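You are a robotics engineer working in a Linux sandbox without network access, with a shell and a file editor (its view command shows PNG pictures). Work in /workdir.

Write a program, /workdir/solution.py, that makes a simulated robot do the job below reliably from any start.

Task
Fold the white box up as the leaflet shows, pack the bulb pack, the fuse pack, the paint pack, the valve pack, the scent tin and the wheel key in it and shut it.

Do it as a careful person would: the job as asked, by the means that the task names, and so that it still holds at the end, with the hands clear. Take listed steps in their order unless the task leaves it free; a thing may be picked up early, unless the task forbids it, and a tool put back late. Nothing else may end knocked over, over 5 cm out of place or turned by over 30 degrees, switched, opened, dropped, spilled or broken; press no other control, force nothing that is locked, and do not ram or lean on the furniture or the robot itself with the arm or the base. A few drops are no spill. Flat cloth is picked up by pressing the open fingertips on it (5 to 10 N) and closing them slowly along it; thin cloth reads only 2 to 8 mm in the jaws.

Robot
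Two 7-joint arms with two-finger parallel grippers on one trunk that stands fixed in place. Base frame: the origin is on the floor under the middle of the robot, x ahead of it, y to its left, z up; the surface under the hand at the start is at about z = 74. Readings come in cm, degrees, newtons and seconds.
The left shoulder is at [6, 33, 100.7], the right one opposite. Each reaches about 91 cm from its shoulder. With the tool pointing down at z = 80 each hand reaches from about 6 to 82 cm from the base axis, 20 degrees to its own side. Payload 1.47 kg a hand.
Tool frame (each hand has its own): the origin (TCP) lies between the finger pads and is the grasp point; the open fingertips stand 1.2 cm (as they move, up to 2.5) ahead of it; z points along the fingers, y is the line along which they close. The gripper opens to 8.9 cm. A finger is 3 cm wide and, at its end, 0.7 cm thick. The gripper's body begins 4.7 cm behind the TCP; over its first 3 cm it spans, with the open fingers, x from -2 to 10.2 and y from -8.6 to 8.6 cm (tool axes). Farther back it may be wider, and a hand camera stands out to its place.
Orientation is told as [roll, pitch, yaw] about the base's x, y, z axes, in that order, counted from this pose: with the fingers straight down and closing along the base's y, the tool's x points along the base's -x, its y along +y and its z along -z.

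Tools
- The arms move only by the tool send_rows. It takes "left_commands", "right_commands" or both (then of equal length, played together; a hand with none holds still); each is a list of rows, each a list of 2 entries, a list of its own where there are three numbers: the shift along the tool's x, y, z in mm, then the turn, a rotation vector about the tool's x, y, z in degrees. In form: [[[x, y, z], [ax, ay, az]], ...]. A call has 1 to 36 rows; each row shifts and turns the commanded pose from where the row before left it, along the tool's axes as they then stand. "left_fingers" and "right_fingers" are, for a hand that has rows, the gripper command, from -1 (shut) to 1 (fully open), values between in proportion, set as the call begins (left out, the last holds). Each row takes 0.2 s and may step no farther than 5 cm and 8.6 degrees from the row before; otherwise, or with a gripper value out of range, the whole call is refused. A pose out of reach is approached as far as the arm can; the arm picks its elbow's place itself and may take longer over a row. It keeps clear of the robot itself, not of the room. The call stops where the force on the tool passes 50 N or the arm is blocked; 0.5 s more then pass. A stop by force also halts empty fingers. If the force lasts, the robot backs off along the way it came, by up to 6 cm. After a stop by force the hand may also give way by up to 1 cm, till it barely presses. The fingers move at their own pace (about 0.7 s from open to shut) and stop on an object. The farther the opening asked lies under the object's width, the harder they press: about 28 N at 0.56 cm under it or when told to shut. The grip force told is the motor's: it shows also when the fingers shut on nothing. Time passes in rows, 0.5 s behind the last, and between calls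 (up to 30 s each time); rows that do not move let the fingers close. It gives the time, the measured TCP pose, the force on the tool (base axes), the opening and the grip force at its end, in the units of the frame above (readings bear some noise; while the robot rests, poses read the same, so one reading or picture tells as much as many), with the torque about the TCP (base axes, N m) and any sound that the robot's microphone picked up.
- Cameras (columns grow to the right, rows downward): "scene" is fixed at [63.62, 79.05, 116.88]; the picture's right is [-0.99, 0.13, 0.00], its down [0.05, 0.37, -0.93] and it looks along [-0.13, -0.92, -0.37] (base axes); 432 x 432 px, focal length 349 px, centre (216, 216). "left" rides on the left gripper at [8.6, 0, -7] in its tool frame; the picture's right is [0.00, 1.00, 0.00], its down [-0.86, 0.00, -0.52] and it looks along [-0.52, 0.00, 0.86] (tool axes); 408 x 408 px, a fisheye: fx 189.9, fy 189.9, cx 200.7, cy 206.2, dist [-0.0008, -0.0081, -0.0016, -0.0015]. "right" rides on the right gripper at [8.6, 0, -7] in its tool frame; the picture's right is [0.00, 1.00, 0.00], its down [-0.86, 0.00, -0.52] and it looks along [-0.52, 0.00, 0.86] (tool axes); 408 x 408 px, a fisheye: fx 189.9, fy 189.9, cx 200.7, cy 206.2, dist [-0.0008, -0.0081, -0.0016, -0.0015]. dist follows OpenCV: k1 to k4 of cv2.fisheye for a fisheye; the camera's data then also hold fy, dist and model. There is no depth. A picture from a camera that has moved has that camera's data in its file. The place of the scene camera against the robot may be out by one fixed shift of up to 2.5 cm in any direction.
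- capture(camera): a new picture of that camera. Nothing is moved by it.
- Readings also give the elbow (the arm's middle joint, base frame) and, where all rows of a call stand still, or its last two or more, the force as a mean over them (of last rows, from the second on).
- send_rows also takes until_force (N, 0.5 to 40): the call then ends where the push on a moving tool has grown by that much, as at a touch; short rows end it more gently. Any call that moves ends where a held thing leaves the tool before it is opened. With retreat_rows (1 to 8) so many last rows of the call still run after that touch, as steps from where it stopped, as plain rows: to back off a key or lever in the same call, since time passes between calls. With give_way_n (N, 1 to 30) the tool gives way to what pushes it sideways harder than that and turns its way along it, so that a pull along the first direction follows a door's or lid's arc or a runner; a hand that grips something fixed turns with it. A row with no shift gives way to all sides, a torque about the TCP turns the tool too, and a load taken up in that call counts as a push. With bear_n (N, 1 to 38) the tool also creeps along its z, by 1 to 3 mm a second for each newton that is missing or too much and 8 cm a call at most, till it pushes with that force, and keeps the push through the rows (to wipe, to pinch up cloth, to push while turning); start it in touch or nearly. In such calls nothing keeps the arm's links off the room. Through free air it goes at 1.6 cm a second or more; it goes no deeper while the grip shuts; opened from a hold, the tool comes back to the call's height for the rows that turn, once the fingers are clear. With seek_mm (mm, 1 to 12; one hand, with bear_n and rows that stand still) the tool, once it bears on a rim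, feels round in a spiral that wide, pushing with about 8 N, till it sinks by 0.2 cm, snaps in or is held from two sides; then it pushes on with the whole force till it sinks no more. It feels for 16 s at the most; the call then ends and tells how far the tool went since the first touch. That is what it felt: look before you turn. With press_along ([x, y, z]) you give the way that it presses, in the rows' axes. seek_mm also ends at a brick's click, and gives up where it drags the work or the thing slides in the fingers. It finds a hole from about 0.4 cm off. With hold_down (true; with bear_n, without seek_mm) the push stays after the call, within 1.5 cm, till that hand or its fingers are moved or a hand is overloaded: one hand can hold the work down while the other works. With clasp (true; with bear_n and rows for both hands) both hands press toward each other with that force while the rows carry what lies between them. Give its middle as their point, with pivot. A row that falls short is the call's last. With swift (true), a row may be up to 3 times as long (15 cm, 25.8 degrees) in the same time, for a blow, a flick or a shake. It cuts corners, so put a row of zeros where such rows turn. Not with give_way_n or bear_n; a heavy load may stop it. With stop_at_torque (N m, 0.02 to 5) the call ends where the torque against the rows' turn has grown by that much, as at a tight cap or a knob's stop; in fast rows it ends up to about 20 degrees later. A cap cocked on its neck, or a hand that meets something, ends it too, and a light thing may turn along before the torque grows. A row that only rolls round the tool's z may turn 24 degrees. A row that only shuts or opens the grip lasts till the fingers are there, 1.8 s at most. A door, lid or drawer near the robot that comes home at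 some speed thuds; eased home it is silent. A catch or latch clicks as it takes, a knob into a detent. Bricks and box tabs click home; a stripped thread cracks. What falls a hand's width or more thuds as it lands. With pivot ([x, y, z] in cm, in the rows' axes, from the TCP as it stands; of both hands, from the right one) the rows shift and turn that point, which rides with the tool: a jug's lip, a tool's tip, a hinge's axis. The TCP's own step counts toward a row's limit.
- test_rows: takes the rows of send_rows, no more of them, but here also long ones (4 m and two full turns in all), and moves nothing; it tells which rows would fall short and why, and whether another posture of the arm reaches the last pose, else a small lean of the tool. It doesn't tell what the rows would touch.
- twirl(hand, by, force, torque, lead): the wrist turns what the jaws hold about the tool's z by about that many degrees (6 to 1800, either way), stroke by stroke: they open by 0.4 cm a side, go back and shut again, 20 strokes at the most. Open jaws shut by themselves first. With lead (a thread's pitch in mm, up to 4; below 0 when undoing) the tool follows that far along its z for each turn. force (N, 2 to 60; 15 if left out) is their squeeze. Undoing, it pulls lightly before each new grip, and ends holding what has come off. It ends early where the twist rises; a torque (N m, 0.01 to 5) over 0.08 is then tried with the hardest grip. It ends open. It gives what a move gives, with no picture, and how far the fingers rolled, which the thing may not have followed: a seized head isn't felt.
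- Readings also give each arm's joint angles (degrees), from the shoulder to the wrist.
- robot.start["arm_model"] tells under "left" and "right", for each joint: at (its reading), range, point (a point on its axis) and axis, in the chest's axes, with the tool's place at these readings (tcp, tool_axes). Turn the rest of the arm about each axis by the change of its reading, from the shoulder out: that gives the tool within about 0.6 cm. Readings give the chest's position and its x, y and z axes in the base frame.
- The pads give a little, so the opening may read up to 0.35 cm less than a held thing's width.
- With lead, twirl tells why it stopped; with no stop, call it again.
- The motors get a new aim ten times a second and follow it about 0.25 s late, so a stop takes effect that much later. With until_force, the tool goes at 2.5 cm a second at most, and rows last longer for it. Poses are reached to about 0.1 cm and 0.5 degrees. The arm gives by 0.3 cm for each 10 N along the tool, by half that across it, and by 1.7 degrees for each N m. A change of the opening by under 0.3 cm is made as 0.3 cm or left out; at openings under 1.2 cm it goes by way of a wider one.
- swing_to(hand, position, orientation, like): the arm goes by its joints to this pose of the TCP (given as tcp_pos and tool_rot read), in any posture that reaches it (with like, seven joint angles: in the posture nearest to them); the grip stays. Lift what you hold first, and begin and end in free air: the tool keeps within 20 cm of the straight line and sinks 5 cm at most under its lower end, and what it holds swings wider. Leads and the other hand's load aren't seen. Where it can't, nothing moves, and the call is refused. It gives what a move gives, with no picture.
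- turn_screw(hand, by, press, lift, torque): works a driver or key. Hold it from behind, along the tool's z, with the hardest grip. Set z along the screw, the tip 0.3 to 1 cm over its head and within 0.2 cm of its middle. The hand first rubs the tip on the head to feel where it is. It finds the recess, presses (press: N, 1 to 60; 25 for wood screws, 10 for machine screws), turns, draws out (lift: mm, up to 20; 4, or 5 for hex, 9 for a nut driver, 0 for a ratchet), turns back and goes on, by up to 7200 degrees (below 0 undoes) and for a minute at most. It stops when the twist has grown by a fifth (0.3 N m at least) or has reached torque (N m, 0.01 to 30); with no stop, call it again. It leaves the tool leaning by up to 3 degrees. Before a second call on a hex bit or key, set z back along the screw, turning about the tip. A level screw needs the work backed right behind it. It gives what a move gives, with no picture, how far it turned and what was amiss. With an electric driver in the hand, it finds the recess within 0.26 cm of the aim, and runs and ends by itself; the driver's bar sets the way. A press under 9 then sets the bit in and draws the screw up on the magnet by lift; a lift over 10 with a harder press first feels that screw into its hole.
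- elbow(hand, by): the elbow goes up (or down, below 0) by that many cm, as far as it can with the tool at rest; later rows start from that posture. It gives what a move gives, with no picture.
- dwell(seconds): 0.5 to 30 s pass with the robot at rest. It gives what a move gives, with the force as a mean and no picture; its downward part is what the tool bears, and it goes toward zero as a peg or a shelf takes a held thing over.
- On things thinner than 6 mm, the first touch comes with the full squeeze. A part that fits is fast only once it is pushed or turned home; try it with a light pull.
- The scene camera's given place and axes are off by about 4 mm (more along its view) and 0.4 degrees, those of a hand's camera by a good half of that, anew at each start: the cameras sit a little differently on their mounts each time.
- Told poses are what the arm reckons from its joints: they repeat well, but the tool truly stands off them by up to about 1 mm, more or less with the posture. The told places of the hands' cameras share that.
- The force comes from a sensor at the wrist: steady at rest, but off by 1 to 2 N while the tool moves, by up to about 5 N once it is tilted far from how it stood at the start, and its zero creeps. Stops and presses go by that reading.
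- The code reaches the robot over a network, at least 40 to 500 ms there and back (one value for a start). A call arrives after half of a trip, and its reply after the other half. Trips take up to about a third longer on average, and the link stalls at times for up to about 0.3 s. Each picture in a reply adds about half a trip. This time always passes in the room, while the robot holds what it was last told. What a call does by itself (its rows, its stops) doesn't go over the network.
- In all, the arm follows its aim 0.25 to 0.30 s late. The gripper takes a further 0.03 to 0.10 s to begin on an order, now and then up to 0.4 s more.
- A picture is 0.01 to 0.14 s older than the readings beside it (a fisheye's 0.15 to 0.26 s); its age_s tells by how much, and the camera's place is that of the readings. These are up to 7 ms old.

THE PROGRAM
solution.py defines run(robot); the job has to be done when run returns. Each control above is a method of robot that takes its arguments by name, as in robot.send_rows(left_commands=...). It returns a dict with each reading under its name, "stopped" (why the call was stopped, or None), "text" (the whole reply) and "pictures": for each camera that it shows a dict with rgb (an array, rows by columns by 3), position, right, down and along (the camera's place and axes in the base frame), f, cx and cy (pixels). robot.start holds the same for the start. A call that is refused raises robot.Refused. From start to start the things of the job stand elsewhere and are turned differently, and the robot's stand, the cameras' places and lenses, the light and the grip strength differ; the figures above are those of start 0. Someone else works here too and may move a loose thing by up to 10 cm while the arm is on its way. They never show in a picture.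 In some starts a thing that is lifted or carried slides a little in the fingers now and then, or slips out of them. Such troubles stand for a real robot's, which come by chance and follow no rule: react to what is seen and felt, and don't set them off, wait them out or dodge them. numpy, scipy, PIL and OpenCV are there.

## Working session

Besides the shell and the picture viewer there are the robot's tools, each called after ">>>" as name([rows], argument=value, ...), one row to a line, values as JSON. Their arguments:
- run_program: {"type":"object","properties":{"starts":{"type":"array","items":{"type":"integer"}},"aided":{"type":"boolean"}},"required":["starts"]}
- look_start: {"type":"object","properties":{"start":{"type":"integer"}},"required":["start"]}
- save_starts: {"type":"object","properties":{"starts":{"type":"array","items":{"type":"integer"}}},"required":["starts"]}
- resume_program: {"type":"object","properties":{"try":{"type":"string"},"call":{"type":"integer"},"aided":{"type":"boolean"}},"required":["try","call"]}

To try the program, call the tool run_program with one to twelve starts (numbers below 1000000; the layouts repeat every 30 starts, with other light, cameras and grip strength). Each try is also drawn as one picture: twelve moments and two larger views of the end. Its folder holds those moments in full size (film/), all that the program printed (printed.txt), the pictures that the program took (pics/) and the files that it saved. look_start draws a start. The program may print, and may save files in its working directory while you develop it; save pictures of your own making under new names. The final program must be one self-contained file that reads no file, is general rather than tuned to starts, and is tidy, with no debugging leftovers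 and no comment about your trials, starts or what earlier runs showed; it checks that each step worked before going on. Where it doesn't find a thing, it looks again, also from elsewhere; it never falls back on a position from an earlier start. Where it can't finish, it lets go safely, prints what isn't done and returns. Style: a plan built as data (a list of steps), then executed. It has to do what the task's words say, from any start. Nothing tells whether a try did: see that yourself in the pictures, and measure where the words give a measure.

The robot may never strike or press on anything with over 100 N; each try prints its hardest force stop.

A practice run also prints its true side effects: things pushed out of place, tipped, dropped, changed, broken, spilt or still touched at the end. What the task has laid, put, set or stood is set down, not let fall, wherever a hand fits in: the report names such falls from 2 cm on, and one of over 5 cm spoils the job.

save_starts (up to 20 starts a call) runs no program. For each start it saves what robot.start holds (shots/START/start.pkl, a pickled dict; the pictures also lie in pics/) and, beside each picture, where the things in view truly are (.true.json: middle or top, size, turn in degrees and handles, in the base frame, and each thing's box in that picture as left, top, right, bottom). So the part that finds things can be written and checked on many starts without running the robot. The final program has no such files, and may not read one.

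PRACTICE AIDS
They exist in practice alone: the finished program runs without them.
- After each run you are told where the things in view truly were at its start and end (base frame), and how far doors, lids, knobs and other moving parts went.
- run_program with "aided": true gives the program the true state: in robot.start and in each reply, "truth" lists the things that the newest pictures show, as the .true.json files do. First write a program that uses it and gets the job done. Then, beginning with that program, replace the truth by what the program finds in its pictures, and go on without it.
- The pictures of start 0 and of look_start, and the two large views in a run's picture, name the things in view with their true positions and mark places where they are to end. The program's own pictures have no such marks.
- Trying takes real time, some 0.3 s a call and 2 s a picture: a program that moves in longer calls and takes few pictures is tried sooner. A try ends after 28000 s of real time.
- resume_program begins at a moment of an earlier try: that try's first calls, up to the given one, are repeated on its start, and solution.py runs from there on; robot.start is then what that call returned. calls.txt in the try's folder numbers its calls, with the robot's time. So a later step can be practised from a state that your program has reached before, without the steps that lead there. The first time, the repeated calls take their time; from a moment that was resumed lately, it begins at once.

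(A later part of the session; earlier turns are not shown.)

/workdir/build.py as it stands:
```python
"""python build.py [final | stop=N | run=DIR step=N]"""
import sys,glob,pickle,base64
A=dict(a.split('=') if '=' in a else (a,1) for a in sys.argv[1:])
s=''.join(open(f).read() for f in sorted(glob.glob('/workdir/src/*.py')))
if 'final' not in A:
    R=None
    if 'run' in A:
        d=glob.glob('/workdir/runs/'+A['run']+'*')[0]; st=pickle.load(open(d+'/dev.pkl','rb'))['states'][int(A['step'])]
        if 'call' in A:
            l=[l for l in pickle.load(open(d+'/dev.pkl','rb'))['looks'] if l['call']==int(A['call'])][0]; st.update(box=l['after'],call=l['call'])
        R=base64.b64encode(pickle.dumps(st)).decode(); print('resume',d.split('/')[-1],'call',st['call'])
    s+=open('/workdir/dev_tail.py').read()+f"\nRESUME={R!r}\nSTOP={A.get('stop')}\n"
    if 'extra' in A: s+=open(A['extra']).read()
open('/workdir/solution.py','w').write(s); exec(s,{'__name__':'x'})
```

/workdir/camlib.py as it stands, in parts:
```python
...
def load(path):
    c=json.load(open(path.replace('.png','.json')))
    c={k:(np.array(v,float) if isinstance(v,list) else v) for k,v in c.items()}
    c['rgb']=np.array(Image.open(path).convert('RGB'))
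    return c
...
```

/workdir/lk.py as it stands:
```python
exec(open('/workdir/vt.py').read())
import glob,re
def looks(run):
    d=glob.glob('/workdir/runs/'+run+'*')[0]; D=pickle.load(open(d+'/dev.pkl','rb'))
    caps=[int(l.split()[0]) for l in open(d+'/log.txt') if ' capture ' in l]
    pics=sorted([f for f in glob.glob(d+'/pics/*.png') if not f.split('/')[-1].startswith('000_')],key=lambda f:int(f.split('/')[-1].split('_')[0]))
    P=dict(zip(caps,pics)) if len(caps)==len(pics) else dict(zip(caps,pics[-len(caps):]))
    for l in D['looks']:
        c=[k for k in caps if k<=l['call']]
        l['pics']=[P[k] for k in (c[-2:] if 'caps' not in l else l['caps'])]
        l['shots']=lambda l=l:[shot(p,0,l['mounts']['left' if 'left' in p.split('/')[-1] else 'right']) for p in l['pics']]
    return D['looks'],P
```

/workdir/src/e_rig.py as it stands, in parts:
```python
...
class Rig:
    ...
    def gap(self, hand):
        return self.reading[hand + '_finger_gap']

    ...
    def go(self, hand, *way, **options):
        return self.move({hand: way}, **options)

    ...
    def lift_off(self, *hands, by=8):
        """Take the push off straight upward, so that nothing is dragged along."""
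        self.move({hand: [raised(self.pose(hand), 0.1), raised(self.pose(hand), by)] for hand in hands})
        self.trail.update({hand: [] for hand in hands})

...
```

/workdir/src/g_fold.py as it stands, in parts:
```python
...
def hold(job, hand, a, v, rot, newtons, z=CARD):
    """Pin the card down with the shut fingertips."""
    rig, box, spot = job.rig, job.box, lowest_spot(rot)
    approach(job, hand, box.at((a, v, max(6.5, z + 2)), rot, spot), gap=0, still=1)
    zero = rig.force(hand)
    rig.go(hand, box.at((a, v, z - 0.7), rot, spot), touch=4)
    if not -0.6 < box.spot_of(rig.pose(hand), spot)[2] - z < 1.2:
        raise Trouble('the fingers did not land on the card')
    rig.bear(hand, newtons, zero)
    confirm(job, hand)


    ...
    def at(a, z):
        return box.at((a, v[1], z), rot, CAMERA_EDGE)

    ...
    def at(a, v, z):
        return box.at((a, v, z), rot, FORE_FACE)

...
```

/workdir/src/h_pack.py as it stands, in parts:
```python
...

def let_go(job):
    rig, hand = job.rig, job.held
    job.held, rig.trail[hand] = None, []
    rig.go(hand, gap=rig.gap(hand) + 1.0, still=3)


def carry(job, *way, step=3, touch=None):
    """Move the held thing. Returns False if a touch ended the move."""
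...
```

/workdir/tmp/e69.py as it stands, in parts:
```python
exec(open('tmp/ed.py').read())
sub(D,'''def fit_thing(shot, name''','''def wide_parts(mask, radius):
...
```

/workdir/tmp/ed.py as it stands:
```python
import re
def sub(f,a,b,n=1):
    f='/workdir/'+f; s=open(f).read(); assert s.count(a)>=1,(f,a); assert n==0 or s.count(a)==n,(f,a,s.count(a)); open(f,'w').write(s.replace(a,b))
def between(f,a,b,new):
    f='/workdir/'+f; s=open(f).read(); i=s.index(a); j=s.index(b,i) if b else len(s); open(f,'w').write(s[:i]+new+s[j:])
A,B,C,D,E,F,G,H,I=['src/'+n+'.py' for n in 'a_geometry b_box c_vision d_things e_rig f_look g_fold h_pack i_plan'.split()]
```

```bash
cd /workdir; tail -22 runs/072_start58/notes.txt | cut -c1-150; python - <<'EOF'
import pickle
D=pickle.load(open('/workdir/runs/072_start58/dev.pkl','rb'))
for k in D['looks']:
    if k['step']==21: print(k['call'],k['what'],k['T']['wheel key'])
EOF
awk '/^--- 21 pack/,0' runs/072_start58/log.txt | grep -n 'capture\|^---' | awk '{printf "%s ", ($2=="capture"? substr($1,index($1,":")+1) substr($4,2,1) : $0)}' | cut -c1-1500; cat pv.py
```

```text
[14 c341 t683] start the back wall ag0.62 (6.4 -9.6 90.8) BW=19/20 FL=55/56
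[14 c356 t722] raise the back wall ag0.63 (6.4 -9.5 90.6) BW=42 nW=86/90
[15 c365 t741] pull the box onto th ag0.65 (11.7 -9.0 89.7) fBE=85
[16 c382 t778] pack the bulb pack ag0.68 (11.7 -9.0 89.7) fW=95/94 in:b
[17 c412 t835] pack the fuse pack ag0.68 (11.7 -9.0 89.7)  in:b,f
[18 c429 t875] pack the paint pack ag0.71 (11.7 -9.0 89.7)  in:b,f,p
[19 c444 t911] pack the valve pack ag0.70 (11.7 -9.0 89.8)  in:b,v,f,p
[20 c459 t948] pack the scent tin ag0.69 (11.7 -9.0 89.7) fBE=88 in:b,v,p,f,s
  TROUBLE at 468: a thing slipped out of the fingers
[21 c491 t996] pack the wheel key ag0.77 (11.7 -9.0 89.7)  in:b,v,p,f,s
[21 c509 t1018] find the box and the (11.7 -9.0 89.7)  in:b,v,p,f,s
[21 c527 t1039] find the box and the (11.7 -9.0 89.7)  in:b,v,p,f,s
[21 c547 t1063] find the box and the (11.7 -9.0 89.7)  in:b,v,p,f,s
[21 c561 t1079] find the box and the (11.7 -9.0 89.7)  in:b,v,p,f,s
  TROUBLE at 569: a thing slipped out of the fingers
[21 c592 t1122] pack the wheel key ag0.77 (11.7 -9.0 89.7)  in:b,v,p,f,s
[21 c610 t1144] find the box and the (11.7 -9.0 89.7)  in:b,v,p,f,s
[21 c630 t1168] find the box and the (11.7 -9.0 89.7)  in:b,v,p,f,s
[21 c641 t1181] find the box and the (11.7 -9.0 89.7)  in:b,v,p,f,s
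[21 c668 t1230] pack the wheel key ag0.73 (11.7 -9.0 89.7) nBE=85/85 in:b,v,p,f,w,s
[22 c696 t1287] shut the lid ag0.91 (11.8 -8.9 89.8) BW=87 LID=95/95 FL=50/85 in:b,v,p,f,w,s
ALL DONE
491 pack the wheel key {'name': 'wheel key', 'centre': [63.2, 18.0, 98.8], 'size': [2.8, 2.8, 3.6], 'yaw': 32.0, 'tilt': 21, 'foot_top_z': [96.4, 101.2]}
592 pack the wheel key {'name': 'wheel key', 'centre': [62.8, 18.0, 98.4], 'size': [2.8, 2.8, 3.6], 'yaw': 53.0, 'tilt': 25, 'foot_top_z': [95.9, 100.9]}
668 pack the wheel key {'name': 'wheel key', 'centre': [46.1, -4.4, 75.7], 'size': [2.8, 2.8, 3.6], 'yaw': 180.0, 'tilt': 90, 'foot_top_z': [74.1, 77.3]}
1:--- 21 pack the wheel key #0 462l 472r 473l 475r 476l 478l 479r 481l 482r 484l 485r 487l 488r 490l 491r 36:--- 21 find the box and the things #0 493r 494l 496l 497r 499l 500r 502l 503r 505l 506r 508l 509r 56:--- 21 find the box and the things #1 511r 512l 514l 515r 517l 518r 520l 521r 523l 524r 526l 527r 76:--- 21 find the box and the things #2 529r 530l 534l 535r 537l 538r 540l 541r 543l 544r 546l 547r 98:--- 21 find the box and the things #3 549r 550l 554l 555r 557l 558r 560l 561r 114:--- 21 pack the wheel key #1 564l 573r 574l 576r 577l 579l 580r 582l 583r 585l 586r 588l 589r 591l 592r 148:--- 21 find the box and the things #0 594r 595l 597l 598r 600l 601r 603l 604r 606l 607r 609l 610r 168:--- 21 find the box and the things #1 612r 613l 617l 618r 620l 621r 623l 624r 626l 627r 629l 630r 190:--- 21 find the box and the things #2 632r 633l 637l 638r 640l 641r 203:--- 21 pack the wheel key #2 646l 649l 652l 655l 667r 668l 232:--- 22 shut the lid #0 675l 676r 695r 696l 
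"""pv.py run call call ... : sheet of the pictures captured at these calls"""
exec(open('/workdir/lk.py').read())
import sys
L,P=looks(sys.argv[1]); ims=[]
for c in map(int,sys.argv[2:]):
    im=cv2.resize(cv2.imread(P[c]),None,fx=1.3,fy=1.3,interpolation=cv2.INTER_CUBIC)[:430]; cv2.putText(im,str(c)+P[c][-9:-4],(5,20),0,0.6,(0,255,255),2); ims.append(im)
sheet(ims,3)
```

```bash
cd /workdir; awk '$1>=462 && $1<=480 || $1>=558 && $1<=575 || $1>=638 && $1<=666' runs/072_start58/log.txt | grep -v capture | grep '^[0-9]' | sed 's/ | r.* g[0-9.]*\/[0-9.]* / /; s/ ## .*//' | cut -c1-130; python pv.py 072_start58 462 472 473 561 564 574
```

```text
463 t=960 l* p[69.21, 25.9, 82.22] F[0.2, 0.2, 0.3] g5.21/0.1 
464 t=962 l* p[69.18, 25.89, 77.65] F[0.3, 0.5, 0.0] g5.21/0.0 
465 t=964 l* p[69.17, 25.89, 77.63] F[0.4, 0.2, 0.4] g2.75/17.0 
466 t=965 l* p[69.2, 25.85, 78.88] F[0.1, 0.5, -1.0] g2.75/16.7 
467 t=967 l* p[70.0, 11.89, 78.9] F[0.7, 1.1, 0.0] g2.25/0.0 stopped in row 7 (left hand): the held thing left the tool; the comma
468 t=968 l* p[69.97, 11.88, 78.94] F[0.3, 0.3, 0.0] g3.23/0.0 
469 t=970 l* p[69.97, 11.88, 78.94] F[0.2, 0.1, 0.3] g3.23/0.2 
470 t=970 l p[69.97, 11.88, 78.94] F[0.3, 0.1, 0.2] g3.23/0.0 
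471 t=974 l* p[48.4, 18.1, 99.93] F[0.4, 0.3, -0.9] g1.91/28.4 
474 t=978 l* p[48.41, 18.11, 99.94] F[0.4, 0.1, -0.7] g1.91/27.7 
477 t=981 l* p[40.79, 33.01, 103.56] F[0.4, 0.3, -0.7] g1.91/28.2 
480 t=984 l* p[61.22, 33.05, 101.95] F[0.7, 0.4, -0.9] g1.91/28.1 
559 t=1079 l* p[43.55, 32.16, 103.34] F[0.5, 0.1, 0.7] g0.0/22.3 heard: thud / stopped in row 8 (left hand): the held thing left t
562 t=1082 l p[43.56, 32.15, 103.31] F[0.6, 0.1, 0.9] g0.0/22.9 
563 t=1084 l* p[54.69, 25.33, 86.95] F[0.2, -0.1, 0.5] g5.21/0.1 
565 t=1087 l* p[63.91, 21.7, 82.28] F[0.7, -0.1, 0.7] g5.21/0.0 
566 t=1090 l* p[63.9, 21.68, 77.65] F[0.2, -0.2, 0.4] g5.21/0.0 
567 t=1092 l* p[63.9, 21.66, 77.67] F[0.5, -0.3, 0.3] g2.75/17.0 
568 t=1093 l* p[63.88, 21.64, 79.03] F[0.3, -0.1, 0.6] g2.35/0.1 stopped in row 1 (left hand): the held thing left the tool; the c
569 t=1095 l* p[63.88, 21.63, 79.03] F[0.2, 0.2, 0.6] g3.36/0.0 
570 t=1096 l* p[63.88, 21.64, 79.03] F[0.4, -0.4, 0.5] g3.36/0.1 
571 t=1097 l p[63.88, 21.64, 79.03] F[0.3, 0.0, 0.4] g3.36/0.1 
572 t=1100 l* p[48.48, 18.07, 100.04] F[0.4, -0.4, -0.7] g2.16/27.8 
575 t=1105 l* p[48.47, 18.07, 100.04] F[0.5, -0.1, -0.7] g2.16/27.0 
639 t=1181 l* p[61.23, 41.03, 101.95] F[0.6, -0.1, 1.0] g0.0/22.8 heard: thud / stopped in row 10 (left hand): the held thing left
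642 t=1182 l* p[61.2, 41.02, 104.99] F[0.5, -0.2, 1.2] g0.0/22.6 
643 t=1184 l p[45.94, 21.98, 105.01] F[0.9, -0.2, 0.7] g0.0/22.5 
644 t=1186 l p[45.98, 22.02, 104.98] F[0.6, -0.2, 0.6] g0.0/22.4 
645 t=1189 l* p[59.27, 39.75, 86.94] F[0.4, 0.0, 0.6] g5.17/0.1 
647 t=1191 l p[59.27, 39.75, 86.93] F[0.6, -0.1, 0.7] g5.17/0.1 
648 t=1194 l* p[60.32, 47.84, 86.91] F[0.3, 0.1, 0.6] g5.17/0.0 
650 t=1195 l p[60.32, 47.84, 86.94] F[0.5, 0.1, 0.5] g5.17/0.0 
651 t=1198 l* p[61.87, 37.97, 86.92] F[0.5, -0.2, 0.7] g5.17/0.1 
653 t=1199 l p[61.87, 37.96, 86.93] F[0.6, -0.4, 0.6] g5.17/0.1 
654 t=1202 l* p[61.13, 42.87, 86.89] F[0.3, -0.1, 0.7] g5.17/0.1 
656 t=1204 l* p[69.58, 44.19, 82.27] F[0.5, -0.2, 0.9] g5.17/0.1 
657 t=1206 l* p[69.51, 44.14, 77.65] F[0.3, -0.2, 0.5] g5.17/0.0 
658 t=1209 l* p[69.54, 44.16, 77.66] F[0.3, -0.2, 0.7] g2.75/16.4 
659 t=1209 l* p[69.47, 44.2, 78.85] F[0.2, 0.0, -0.4] g2.75/16.2 
660 t=1217 l* p[49.17, -4.14, 84.59] F[1.0, -0.2, -0.5] g2.75/16.7 
661 t=1218 l* p[46.16, -3.91, 84.59] F[0.6, -0.4, -0.4] g2.75/16.7 
662 t=1221 l* p[46.2, -3.94, 79.29] F[0.6, -0.4, -0.5] g2.75/16.6 
663 t=1223 l* p[46.24, -4.0, 77.99] F[0.9, -0.3, 0.5] g2.75/16.6 stopped in row 8 (left hand): the force on the tool changed by as
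664 t=1225 l* p[46.15, -3.93, 77.96] F[0.5, -0.1, 0.5] g3.72/0.0 
665 t=1226 l* p[46.09, -3.78, 86.94] F[0.5, -0.1, 0.3] g3.72/0.0 
666 t=1230 l* p[48.43, 18.09, 99.97] F[0.5, -0.2, 0.3] g0.0/21.9 
```

View /workdir/tmp/m.png

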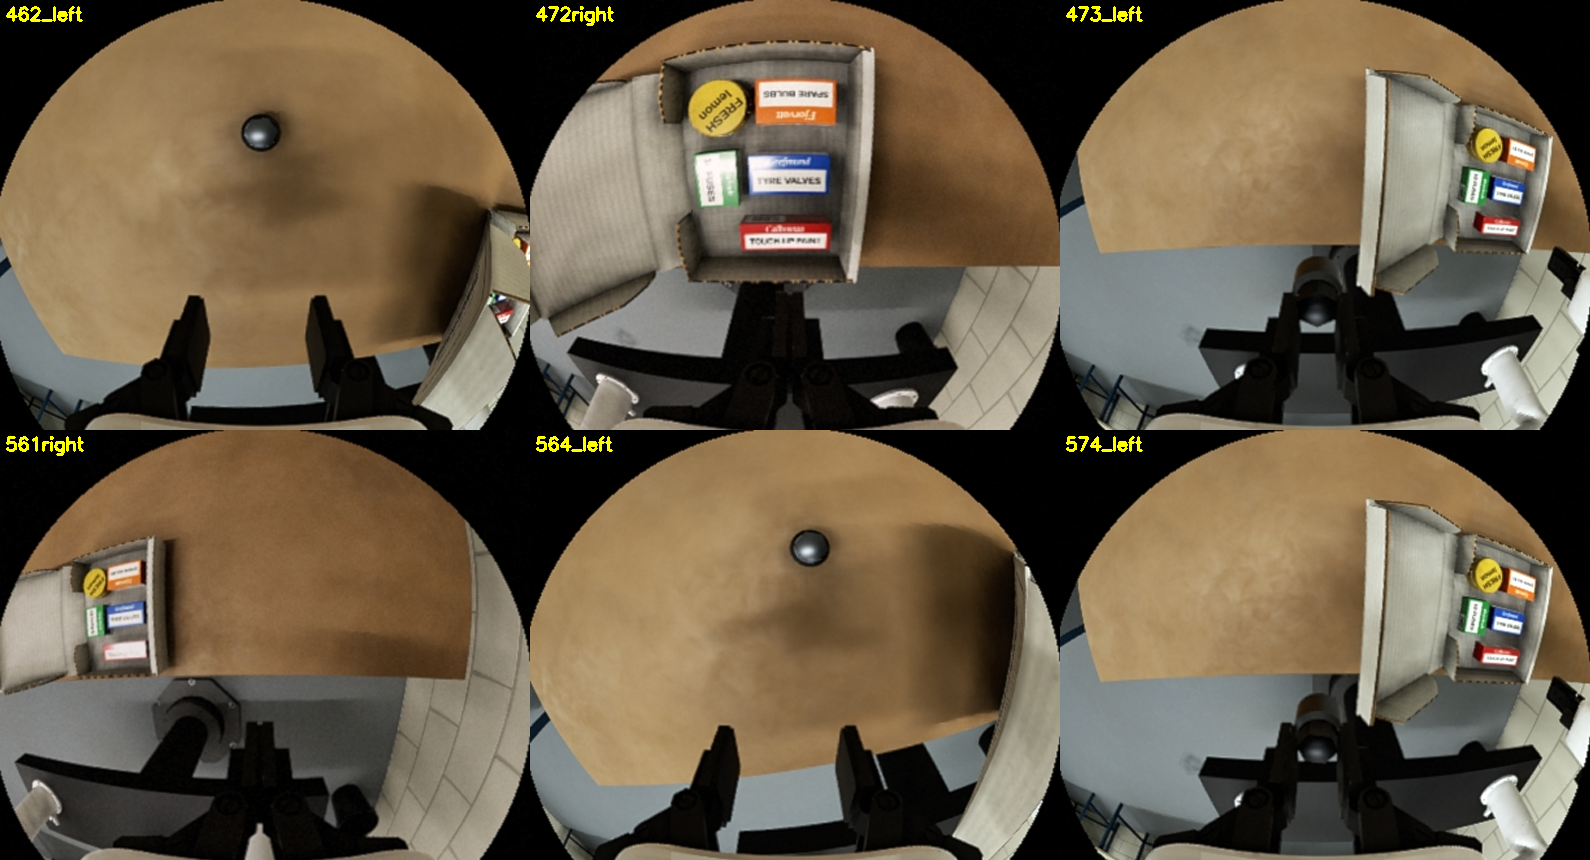

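```bash
cd /workdir; python - <<'EOF'
exec(open('tmp/ed.py').read())
sub(H,'''def let_go(job):
    rig, hand = job.rig, job.held
    job.held, rig.trail[hand] = None, []
    rig.go(hand, gap=rig.gap(hand) + 1.0, still=3)
''','''def let_go(job):
    """Open the fingers and draw them up, clear of whatever stands between them."""
    rig, hand = job.rig, job.held
    job.held, rig.trail[hand] = None, []
    rig.go(hand, gap=rig.gap(hand) + 1.0, still=3)
    rig.lift_off(hand, by=9)
''',1)
sub(H,'''    let_go(job)
    rig.lift_off(hand, by=9)
''','''    let_go(job)
''',1)
sub(G,"""    rig.go(hand, box.at((a, v, z - 0.7), rot, spot), touch=4)
""","""    rig.go(hand, box.at((a, v, z - 0.7), rot, spot), step=0.28, touch=4)
""",1)
EOF
python build.py run=072_start58 step=21
```

```text
resume 072_start58 call 459
```

```bash
cd /workdir; ls; wc -l src/*.py solution.py; head -c 600 solution.py
```

```text
build.py
camlib.py
dev.py
dev_collect.py
dev_tail.py
e1.py
e2.py
e3.py
e4.py
e5.py
e6.py
f1.py
f2.py
f3.py
f4.py
f5.py
f6.py
f7.py
jl.sh
l1.sh
layouts.pkl
layouts.py
lg.sh
lib.py
lk.py
mont.py
pics
pv.py
runs
shots
sm.py
solution.py
src
start0
steps.py
t.py
tmp
vt.py
    75 src/a_geometry.py
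   124 src/b_box.py
   197 src/c_vision.py
   148 src/d_things.py
   186 src/e_rig.py
   167 src/f_look.py
   387 src/g_fold.py
   273 src/h_pack.py
   150 src/i_plan.py
  1790 solution.py
  3497 total
"""Fold the white mailer box, pack the six things in it and shut it.

The flat blank is laid along the table's edge so that a finger gets under its panels. One hand holds
it down while the other folds each panel past square, because the creases spring back. The hand
cameras measure the box and its folds after every step. Lengths are in cm, angles in degrees.
"""
from collections import namedtuple
from contextlib import suppress
from functools import partial
from itertools import product

import cv2
import numpy as np
from scipy.ndimage import map_coordinates
from scipy.optimize import least_sq
```

>>> resume_program(try="072_start58", call=459, aided=true)

```text
start 58: the program ran to its end; ended at 1102 s after 80 calls; force stops 0; side effects: none; picture: runs/075_start58/film.png
truly, at the start (base frame, cm): white box middle [57.4, -12.4, 74.1], turned 5.0 degrees; bulb pack middle [68.1, -48.5, 75.7], turned -125.0 degrees; white box inside top [57.4, -12.2, 74.3], turned 5.0 degrees; fuse pack middle [79.0, -26.8, 75.0], turned -150.0 degrees; paint pack middle [61.0, -44.0, 75.3], turned 77.0 degrees; valve pack middle [66.8, 36.3, 75.1], turned 30.0 degrees; scent tin middle [54.1, 28.3, 75.3], turned -149.0 degrees; wheel key middle [69.3, 25.7, 75.8], turned 4.0 degrees; white box left front ear middle [45.8, -24.2, 74.1], turned to -0.0 degrees (shut 90.0, open 0.0); white box front wall middle [58.3, -22.9, 74.1], turned to -0.0 degrees (shut 90.0, open 0.0); white box wall top middle [58.5, -25.7, 74.1], turned to -0.0 degrees (shut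 90.0, open 0.0); white box left side middle [44.9, -13.5, 74.1], turned to 0.0 degrees (shut 90.0, open 0.0); white box inner wall middle [58.8, -28.3, 74.1], turned to -0.0 degrees (shut 90.0, open 0.0); white box left back ear middle [43.9, -3.0, 74.1], turned to 0.0 degrees (shut 90.0, open 0.0); white box left lid wing middle [44.0, 7.4, 74.1], turned to 0.0 degrees (shut 90.0, open 0.0); white box right front ear middle [70.8, -22.0, 74.1], turned to -0.0 degrees (shut 90.0, open 0.0)
truly, at the end (base frame, cm): white box inside top [52.9, -8.9, 74.3], turned -1.0 degrees; white box wall top middle [52.8, -16.9, 79.0], turned to 88.7 degrees (shut 90.0, open 0.0); white box front wall middle [52.8, -17.2, 76.6], turned to 89.4 degrees (shut 90.0, open 0.0); white box inner wall middle [52.8, -16.5, 76.6], turned to 90.5 degrees (shut 90.0, open 0.0); white box lid flap middle [52.8, -16.2, 76.3], turned to 87.5 degrees (shut 90.0, open 0.0); white box lid middle [52.9, -8.5, 78.6], turned to 92.7 degrees (shut 90.0, open 0.0); white box left lid wing middle [43.2, -8.6, 76.8], turned to 89.5 degrees (shut 90.0, open 0.0); white box left side middle [42.8, -8.9, 76.6], turned to 89.5 degrees (shut 90.0, open 0.0); white box right lid wing middle [62.5, -8.9, 76.8], turned to 93.5 degrees (shut 90.0, open 0.0); white box right side middle [63.1, -9.2, 76.6], turned to 89.5 degrees (shut 90.0, open 0.0); white box back wall middle [53.1, -0.9, 76.6], turned to 89.8 degrees (shut 90.0, open 0.0)
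truly, parts that move: white box left front ear turns from 90 (shut) to 0 (open) degrees: -0 at the start, -0.4 to 137.5 on the way, 89.6 at the end; white box front wall turns from 90 (shut) to 0 (open) degrees: -0 at the start, -0 to 92.6 on the way, 89.4 at the end; white box wall top turns from 90 (shut) to 0 (open) degrees: -0 at the start, -0 to 98.9 on the way, 88.7 at the end; white box left side turns from 90 (shut) to 0 (open) degrees: 0 at the start, 0 to 134.4 on the way, 89.5 at the end; white box inner wall turns from 90 (shut) to 0 (open) degrees: -0 at the start, -0 to 109.3 on the way, 90.5 at the end; white box left back ear turns from 90 (shut) to 0 (open) degrees: 0 at the start, -0.4 to 143.6 on the way, 89.6 at the end; white box left lid wing turns from 90 (shut) to 0 (open) degrees: 0 at the start, 0 to 149.9 on the way, 89.5 at the end; white box right front ear turns from 90 (shut) to 0 (open) degrees: -0 at the start, -10.8 to 138.6 on the way, 89.6 at the end
ALL DONE t=1102 troubles 1
```

```bash
cd /workdir; cat src/a_geometry.py src/b_box.py src/c_vision.py
```

```text
"""Fold the white mailer box, pack the six things in it and shut it.

The flat blank is laid along the table's edge so that a finger gets under its panels. One hand holds
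it down while the other folds each panel past square, because the creases spring back. The hand
cameras measure the box and its folds after every step. Lengths are in cm, angles in degrees.
"""
from collections import namedtuple
from contextlib import suppress
from functools import partial
from itertools import product

import cv2
import numpy as np
from scipy.ndimage import map_coordinates
from scipy.optimize import least_squares, minimize
from scipy.spatial.transform import Rotation

X, Y, Z = np.eye(3)
TABLE = 74.0
SIGN = {'left': 1, 'right': -1}
TRIES = 4


class Trouble(Exception):
    """A step went wrong; it may be tried again after a new look."""


# ---------------------------------------------------------------- geometry

def vec(*values):
    return np.array(values, float)


def norm(v):
    return float(np.linalg.norm(v))


def unit(v):
    return v / (np.linalg.norm(v, axis=-1, keepdims=True) + 1e-12)


def cos(angle):
    return np.cos(np.radians(angle))


def sin(angle):
    return np.sin(np.radians(angle))


def wrap(angle, period=360):
    return (angle + period / 2) % period - period / 2


def heading(angle):
    return vec(cos(angle), sin(angle), 0)


def bearing(v):
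    return float(np.degrees(np.arctan2(v[1], v[0])))


def spin(rotvec):
    return Rotation.from_rotvec(np.radians(rotvec)).as_matrix()


def turn(a, b):
    """Rotation vector from orientation a to orientation b, in the axes of a."""
    return np.degrees(Rotation.from_matrix(a.T @ b).as_rotvec())


def tool(camera=0, toward=0, lean=0):
    """Fingers down with the camera on the given bearing, the wrist then leant toward another bearing."""
    x = heading(camera)
    return spin(heading(toward + 90) * lean) @ np.c_[x, np.cross(-Z, x), -Z]


# ---------------------------------------------------------------- the box
# Box axes: origin on the table under the middle of the base, a away from the robot, v toward the lid.

CARD, HALF = 0.3, 0.15                         # the card's thickness, and half of it
SIDE, FRONT, BACK = 10.16, -8.16, 8.16         # where the creases lie on the flat blank
TOP, INNER, LID, WING, FLAP, EAR = -12.97, -13.62, 12.97, 9.7, 28.27, 7.83
WALL, TUCK = 4.8, 3.9                          # width of a wall, and of a wing or the flap
Panel = namedtuple('Panel', 'parent hinge out outline')
ENDS = {'far': 1, 'near': -1}


def blank_panels():
    def across(parent, v, out, half):
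        return Panel(parent, vec(0, v, HALF), out, half + [(-a, w) for a, w in half[::-1]])

    panels = {
        'base': across(None, 0, Y, [(SIDE, FRONT), (SIDE, BACK)]),
        'front wall': across('base', FRONT, -Y, [(SIDE, TOP), (SIDE, FRONT)]),
        'wall top': across('front wall', TOP, -Y, [(9.95, INNER), (9.95, TOP)]),
        'inner wall': across('wall top', INNER, -Y, [(3.7, -18.2), (4.0, -18.5), (7.2, -18.5), (7.5, -18.2),
                                                     (9.55, -18.2), (9.85, INNER)]),
        'back wall': across('base', BACK, Y, [(10.0, BACK), (10.0, LID)]),
        'lid': across('back wall', LID, Y, [(WING, LID), (WING, FLAP)]),
        'flap': across('lid', FLAP, Y, [(9.1, FLAP), (8.0, 32.2)]),
    }
    for end, s in ENDS.items():
        for name, parent, hinge, out, outline in (
            ('side', 'base', (SIDE, 0), X, [(SIDE, -EAR), (14.95, -EAR), (14.95, EAR), (SIDE, EAR)]),
            ('front ear', end + ' side', (0, -EAR), -Y,
             [(10.45, -13.7), (13.85, -13.7), (14.8, -11.8), (14.8, -EAR), (10.45, -EAR)]),
            ('back ear', end + ' side', (0, EAR), Y,
             [(10.45, EAR), (14.8, EAR), (14.8, 11.3), (13.8, 13.25), (10.45, 13.25)]),
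            ('wing', 'lid', (WING, 0), X,
             [(WING, 13.5), (11.1, 14.2), (12.1, 15.2), (13.6, 18), (13.6, 26), (WING, 27.5)]),
        ):
            flip = vec(s, 1, 1)
            panels[f'{end} {name}'] = Panel(parent, vec(*hinge, HALF) * flip, out * flip,
                                            [(s * a, v) for a, v in outline[::s]])
    return panels


PANELS = blank_panels()
NAMES = list(PANELS)
STEEPEST = 100                                 # no crease stays folded farther


def outline_points():
    """Rows of: panel, crease that the point lies on (or -1), point, way along the edge, way out."""
    rows = []
    for i, name in enumerate(NAMES):
        corners = np.array([(a, v, HALF) for a, v in PANELS[name].outline])
        for p, q in zip(corners, np.roll(corners, -1, 0)):
            along, n = unit(q - p), int(norm(q - p) / 0.6)
            for point in (p + (q - p) * (k + 0.5) / n for k in range(n)):
                crease = -1
                for j, (other, panel) in enumerate(PANELS.items()):
                    joined = other == name or panel.parent == name
                    inside = cv2.pointPolygonTest(np.float32(panel.outline), tuple(point[:2]), True) > -0.02
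                    if j and joined and inside and abs((point - panel.hinge) @ panel.out) < 0.02:
                        crease = j
                rows.append([i, crease, *point, *along, *np.cross(along, Z)])
    table = np.array(rows)
    return table[:, 0].astype(int), table[:, 1].astype(int), table[:, 2:5], table[:, 5:8], table[:, 8:]


OWNER, CREASE, POINT, ALONG, OUTWARD = outline_points()


class Box:
    """Where the box lies, which way its lid points and how far each panel is folded."""

    def __init__(self, x, y, lid, folds=None):
        self.centre, self.lid = vec(x, y, TABLE), lid
        self.folds = dict(folds or dict.fromkeys(NAMES, 0.0))
        self.side = 1 if sin(lid) > 0 else -1
        self.axes = np.c_[self.side * heading(lid - 90), heading(lid), Z]
        self.rear, self.fore = ('left', 'right')[::self.side]      # the hands on the lid's and the front's side

    def moved(self, dx=0.0, dy=0.0, dturn=0.0, folds=None):
        return Box(self.centre[0] + dx, self.centre[1] + dy, self.lid + dturn, {**self.folds, **(folds or {})})

    def folded(self, folds, slack=0):
        return all(self.folds[name] >= least - slack for name, least in folds.items())

    def world(self, point):
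        return self.centre + np.asarray(point, float) @ self.axes.T

    def local(self, point):
        return (point - self.centre) @ self.axes

    def encloses(self, points, margin=0.0):
        """Whether points lie over the base."""
        return np.all(np.abs(self.local(points)[..., :2]) < vec(SIDE, BACK) + margin, -1)

    def at(self, point, rot, spot):
        """The hand's pose that puts a spot of the tool on a point; point and rot are in box axes."""
        return self.world(vec(*point) - rot @ vec(*spot)), self.axes @ rot @ np.diag([1.0, self.side, 1.0])

    def spot_of(self, pose, spot):
        return self.local(pose[0] + pose[1] @ (vec(*spot) * vec(1, self.side, 1)))

    def frames(self):
        """For each panel, the rotation and the shift that take the flat blank's points to the base frame."""
        bends = spin([np.cross(p.out, Z) * self.folds[name] for name, p in PANELS.items()])
        placed = {None: (self.axes, self.centre)}
        for (name, panel), bend in zip(PANELS.items(), bends):
            rot, shift = placed[panel.parent]
            placed[name] = rot @ bend, shift + rot @ (panel.hinge - bend @ panel.hinge)
        return np.array([placed[n][0] for n in NAMES]), np.array([placed[n][1] for n in NAMES])

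    def rim(self):
        """The outline's points in the base frame."""
        rots, shifts = self.frames()
        return np.einsum('nij,nj->ni', rots[OWNER], POINT) + shifts[OWNER]

    def top(self):
        """The height of the highest panel above the table."""
        return self.rim()[:, 2].max() - TABLE

    def corners(self):
        return [np.array([(a, v, HALF) for a, v in p.outline]) @ rot.T + shift
                for p, rot, shift in zip(PANELS.values(), *self.frames())]


# ---------------------------------------------------------------- pictures

WOOD = vec(144, 112, 75)
GLARE = 0.3                                    # pixels by which white card looks larger than it is
CELL = 0.5                                     # the map of the table top
MAP_X, MAP_Y = np.arange(20, 110, CELL), np.arange(-80, 80, CELL)
MAP = np.stack([*np.meshgrid(MAP_X, MAP_Y, indexing='ij'), np.full((len(MAP_X), len(MAP_Y)), TABLE)], -1)


def cells(points):
    """Map column and row of points, as OpenCV draws them."""
    return np.stack([points[..., 1] - MAP_Y[0], points[..., 0] - MAP_X[0]], -1) / CELL


def pick(image, uv, order=1):
    return map_coordinates(image, [uv[..., 1], uv[..., 0]], order=order, mode='constant')


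class Shot:
    """A picture from a hand's camera, with what is needed to measure in it."""

    def __init__(self, hand, picture, gap, mount):
        self.hand = hand
        self.told = vec(*picture['position']), np.array([picture[k] for k in ('right', 'down', 'along')], float)
        self.focal = vec(picture['f'], picture.get('fy', picture['f']))
        self.middle = vec(picture['cx'], picture['cy']) - 0.5
        self.lens = np.r_[np.asarray(picture.get('dist', np.zeros(4)), float)[::-1], 1.0]
        self.remount(mount)
        self.rgb = cv2.GaussianBlur(np.asarray(picture['rgb'], np.float32), (0, 0), 0.6)
        red, green, blue = np.moveaxis(self.rgb, -1, 0)
        self.light = np.log(green + 20)
        self.warmth = (red - blue) / (red + blue + 20)
        rows, columns = np.indices(red.shape)
        off = (np.stack([columns, rows], -1) - self.middle) / self.focal * 190
        fingers = np.abs(np.abs(off[..., 0]) - 8.4 * gap) < 22 + 1.5 * gap + np.clip(off[..., 1] - 50, 0, 50) * 1.7
        hand_itself = (off[..., 1] > 100) | (fingers & (off[..., 1] > 12))
        self.usable = ((np.hypot(off[..., 0], off[..., 1]) < 196) & ~hand_itself).astype(np.float32)
        warm = (self.usable > 0) & (self.warmth > 0.17) & (self.warmth < 0.45) & (red > 1.1 * green)
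        tone = np.log(self.rgb + 8)
        tone -= np.median(tone[warm], 0) if warm.sum() > 3000 else np.log(WOOD + 8)
        self.bright = tone[..., 1]             # brightness, redness and blueness beside the wood's
        self.red, self.blue = tone[..., 0] - self.bright, tone[..., 2] - self.bright
        self.wood = (np.abs(self.blue + 0.02) < 0.2) & (np.abs(self.red + 0.55 * self.blue) < 0.12)

    def remount(self, mount):
        """Correct the told place of the camera by a shift and a turn in its own axes."""
        self.eye, self.axes = self.told[0] + mount[:3] @ self.told[1], spin(mount[3:]) @ self.told[1]

    def project(self, points):
        q = (points - self.eye) @ self.axes.T
        r = np.hypot(q[..., 0], q[..., 1]) + 1e-9
        angle = np.minimum(np.arctan2(r, q[..., 2]), 1.4)
        return self.middle + self.focal * q[..., :2] * (angle * np.polyval(self.lens, angle ** 2) / r)[..., None]

    def on_plane(self, uv, z):
        flat = (np.asarray(uv, float) - self.middle) / self.focal
        angle = radius = np.minimum(np.linalg.norm(flat, axis=-1, keepdims=True), 1.2)
        for _ in range(4):
            angle = radius / np.polyval(self.lens, angle ** 2)
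        ray = np.concatenate([unit(flat) * np.sin(angle), np.cos(angle)], -1) @ self.axes
        return self.eye + ray * (z - self.eye[2]) / np.minimum(ray[..., 2:], -1e-3)

    def from_above(self):
        """Maps of the table's plane: where it shows bare wood, and where something white."""
        uv = self.project(MAP)
        seen = pick(self.usable, uv, 0) > 0
        wood, blue, bright = (pick(np.float32(image), uv) for image in (self.wood, self.blue, self.bright))
        return seen & (wood > 0.5), seen & (blue > 0.22) & (blue < 0.55) & (bright > 0.1)

    def edge_strength(self, uv, normal, offsets, faint=0.15):
        """How much each place along the normals looks like an edge of card, from 0 to 1; a faint step gives half."""
        places = uv[:, None] + normal[:, None] * offsets[:, None]
        step = normal[:, None] * 0.9
        light, warmth = (pick(image, places + step) - pick(image, places - step)
                         for image in (self.light, self.warmth))
        raw = np.maximum(0.6 * np.abs(light) + 1.5 * np.where((warmth > 0) | (light > 0), warmth, 0), 0)
        return raw / (raw + faint)


# ---------------------------------------------------------------- finding the box

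def outline_in(shot, box):
    """The outline points that a picture shows: their numbers, which face is seen, pixels and normals."""
    rots, shifts = box.frames()
    rot = rots[OWNER]
    point, along, outward = (np.einsum('nij,nj->ni', rot, v) for v in (POINT, ALONG, OUTWARD))
    point += shifts[OWNER]
    face = np.sign(np.sum((shot.eye - point) * rot[:, :, 2], 1))
    point += HALF * face[:, None] * rot[:, :, 2]
    uv = shot.project(point)
    folded = vec(*(box.folds[n] for n in NAMES))[CREASE] > 40
    shown = (pick(shot.usable, uv, 0) > 0) & ((CREASE < 0) | (folded & (face < 0)))
    for i, panel in enumerate(PANELS.values()):
        start, eye = (point - shifts[i]) @ rots[i], (shot.eye - shifts[i]) @ rots[i]
        share = (HALF - start[:, 2]) / (eye[2] - start[:, 2] + 1e-9)
        crossing = (start + share[:, None] * (eye - start))[:, :2]
        corners = cv2.convexHull(np.float32(panel.outline))[:, 0]
        sides = np.roll(corners, -1, 0) - corners
        inside = np.all((crossing[:, None] - corners) * unit(sides[:, ::-1] * (-1, 1)) @ vec(1, 1) > -0.1, 1)
        shown &= ~(inside & (share > 0.005) & (share < 1) & (OWNER != i))
    run = shot.project(point + 0.2 * along) - uv
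    shown &= np.linalg.norm(run, axis=1) > 0.3
    normal = unit(run[:, ::-1] * (1, -1))
    normal *= np.where(np.sum(normal * (shot.project(point + 0.2 * outward) - uv), 1) < 0, -1, 1)[:, None]
    return np.flatnonzero(shown), face[shown], uv[shown], normal[shown]


def edge_matches(shot, box, reach):
    """For each outline point in view, the likeliest edge within reach (pixels) and its strength."""
    index, face, uv, normal = outline_in(shot, box)
    offsets = np.linspace(-reach, reach, int(8 * reach) + 1)
    strength = shot.edge_strength(uv, normal, offsets)
    best = np.argmax(strength * (1 - 0.25 * (offsets / reach) ** 2), 1)
    return index, face, uv + normal * (offsets[best, None] - GLARE), normal, strength[np.arange(len(best)), best]


def agreement(shots, box, reach=1.5):
    """The share of the outline in view that has an edge under it."""
    strength = np.concatenate([edge_matches(shot, box, reach)[4] for shot in shots])
    return float(np.sum(strength > 0.45) / (len(strength) + 10))


def fit_box(shots, box, free=(), mounts=None, reaches=(6, 3, 2)):
    """Lay the outline on the pictures' edges. Named folds and the cameras' mounts may be fitted too."""
    hands = sorted(mounts or ())
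    slack = np.r_[[10, 10, 30], np.full(len(free), 8.0), np.tile([0.2] * 3 + [0.25] * 3, len(hands))]

    def trial(change):
        for shot in shots if hands else ():
            shot.remount(mounts[shot.hand] + change[3 + len(free):].reshape(-1, 6)[hands.index(shot.hand)])
        return box.moved(*change[:3], {n: box.folds[n] + d for n, d in zip(free, change[3:])})

    def misfit(change, matches):
        rots, shifts = trial(change).frames()
        parts = []
        for shot, (index, face, target, normal, strength) in zip(shots, matches):
            point = np.einsum('nij,nj->ni', rots[OWNER[index]], POINT[index] + np.outer(face, Z) * HALF)
            error = np.sum((shot.project(point + shifts[OWNER[index]]) - target) * normal, 1)
            parts.append(np.sign(error) * np.sqrt(np.log1p(error ** 2)) * np.clip(3 * strength - 1, 0, 1))
        return np.concatenate(parts + [change / slack])

    change = np.zeros(len(slack))
    for reach in reaches:
        matches = [edge_matches(shot, trial(change), reach) for shot in shots]
        change = least_squares(misfit, change, args=(matches,), x_scale=slack, max_nfev=15).x
    box = trial(change)
    for hand, delta in zip(hands, change[3 + len(free):].reshape(-1, 6)):
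        mounts[hand] = mounts[hand] + delta
    return box


def read_folds(shots, box, names, steepest=STEEPEST):
    """The box with one fold, or two in a row, set to the angles that fit the pictures best."""
    def score(angles, blur):
        trial, total = box.moved(folds=dict(zip(names, angles))), 0.0
        for shot in shots:
            index, _, uv, normal = outline_in(shot, trial)
            strength = shot.edge_strength(uv, normal, np.arange(-blur, blur + 0.1, 0.6), 0.07).max(1)
            total += np.sum(strength[CREASE[index] != NAMES.index(names[0])] - 0.45)
        return total

    step, blur = (2.0, 0.6) if len(names) == 1 else (6.0, 1.8)
    best = max(product(*(np.arange(0, steepest, step) for _ in names)), key=lambda t: score(t, blur))
    best = max(product(*(t + np.arange(-4, 5) for t in best)), key=lambda t: score(t, 0.6))
    return box.moved(folds=dict(zip(names, best)))


def search_box(shot, box, turns, edge):
    """Find the box anywhere on the table by its white shape, trying it turned by each of the angles."""
    bare, white = shot.from_above()
    pad = 70
    evidence = np.pad((np.float32(white) - np.float32(bare)) * (MAP[..., 0] > edge), pad)
    found = []
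    for angle in turns:
        trial, shape = box.moved(dturn=angle), np.zeros((2 * pad + 1, 2 * pad + 1), np.uint8)
        for corners in trial.corners():
            rise = np.minimum((corners[:, 2:] - TABLE) / (shot.eye[2] - TABLE), 0.6)
            shadow = shot.eye + (corners - shot.eye) / (1 - rise)
            cv2.fillPoly(shape, [np.int32(np.round(cells(shadow) - cells(box.centre) + pad))], 1)
        template = 2 * np.float32(shape) - cv2.dilate(shape, np.ones((11, 11), np.uint8))
        _, best, _, (column, row) = cv2.minMaxLoc(cv2.matchTemplate(evidence, template, cv2.TM_CCORR))
        found.append((best, angle, MAP[row, column] - box.centre))
    _, angle, shift = max(found, key=lambda f: f[0])
    return box.moved(shift[0], shift[1], angle)


def table_edge(shots):
    """The x of the table's near edge, from pictures taken above the table; None if they don't show it."""
    xs, starts = np.arange(20, 60, 0.1), []
    for shot in shots:
        uv = shot.project(np.stack(np.broadcast_arrays(xs, shot.eye[1] + np.arange(-24, 25)[:, None], TABLE), -1))
        seen, wood = (np.uint8(pick(np.float32(image), uv) > 0.5) for image in (shot.usable, shot.wood))
        wood = cv2.morphologyEx(wood & seen, cv2.MORPH_OPEN, np.ones((1, 21), np.uint8))
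        starts += [xs[i] for row, i in enumerate(np.argmax(wood, 1)) if i > 10 and seen[row, i - 10]]
    agreeing = [x for x in starts if sum(abs(x - other) < 0.3 for other in starts) >= 10]
    return float(np.median([x for x in agreeing if x < min(agreeing) + 1])) if agreeing else None
```

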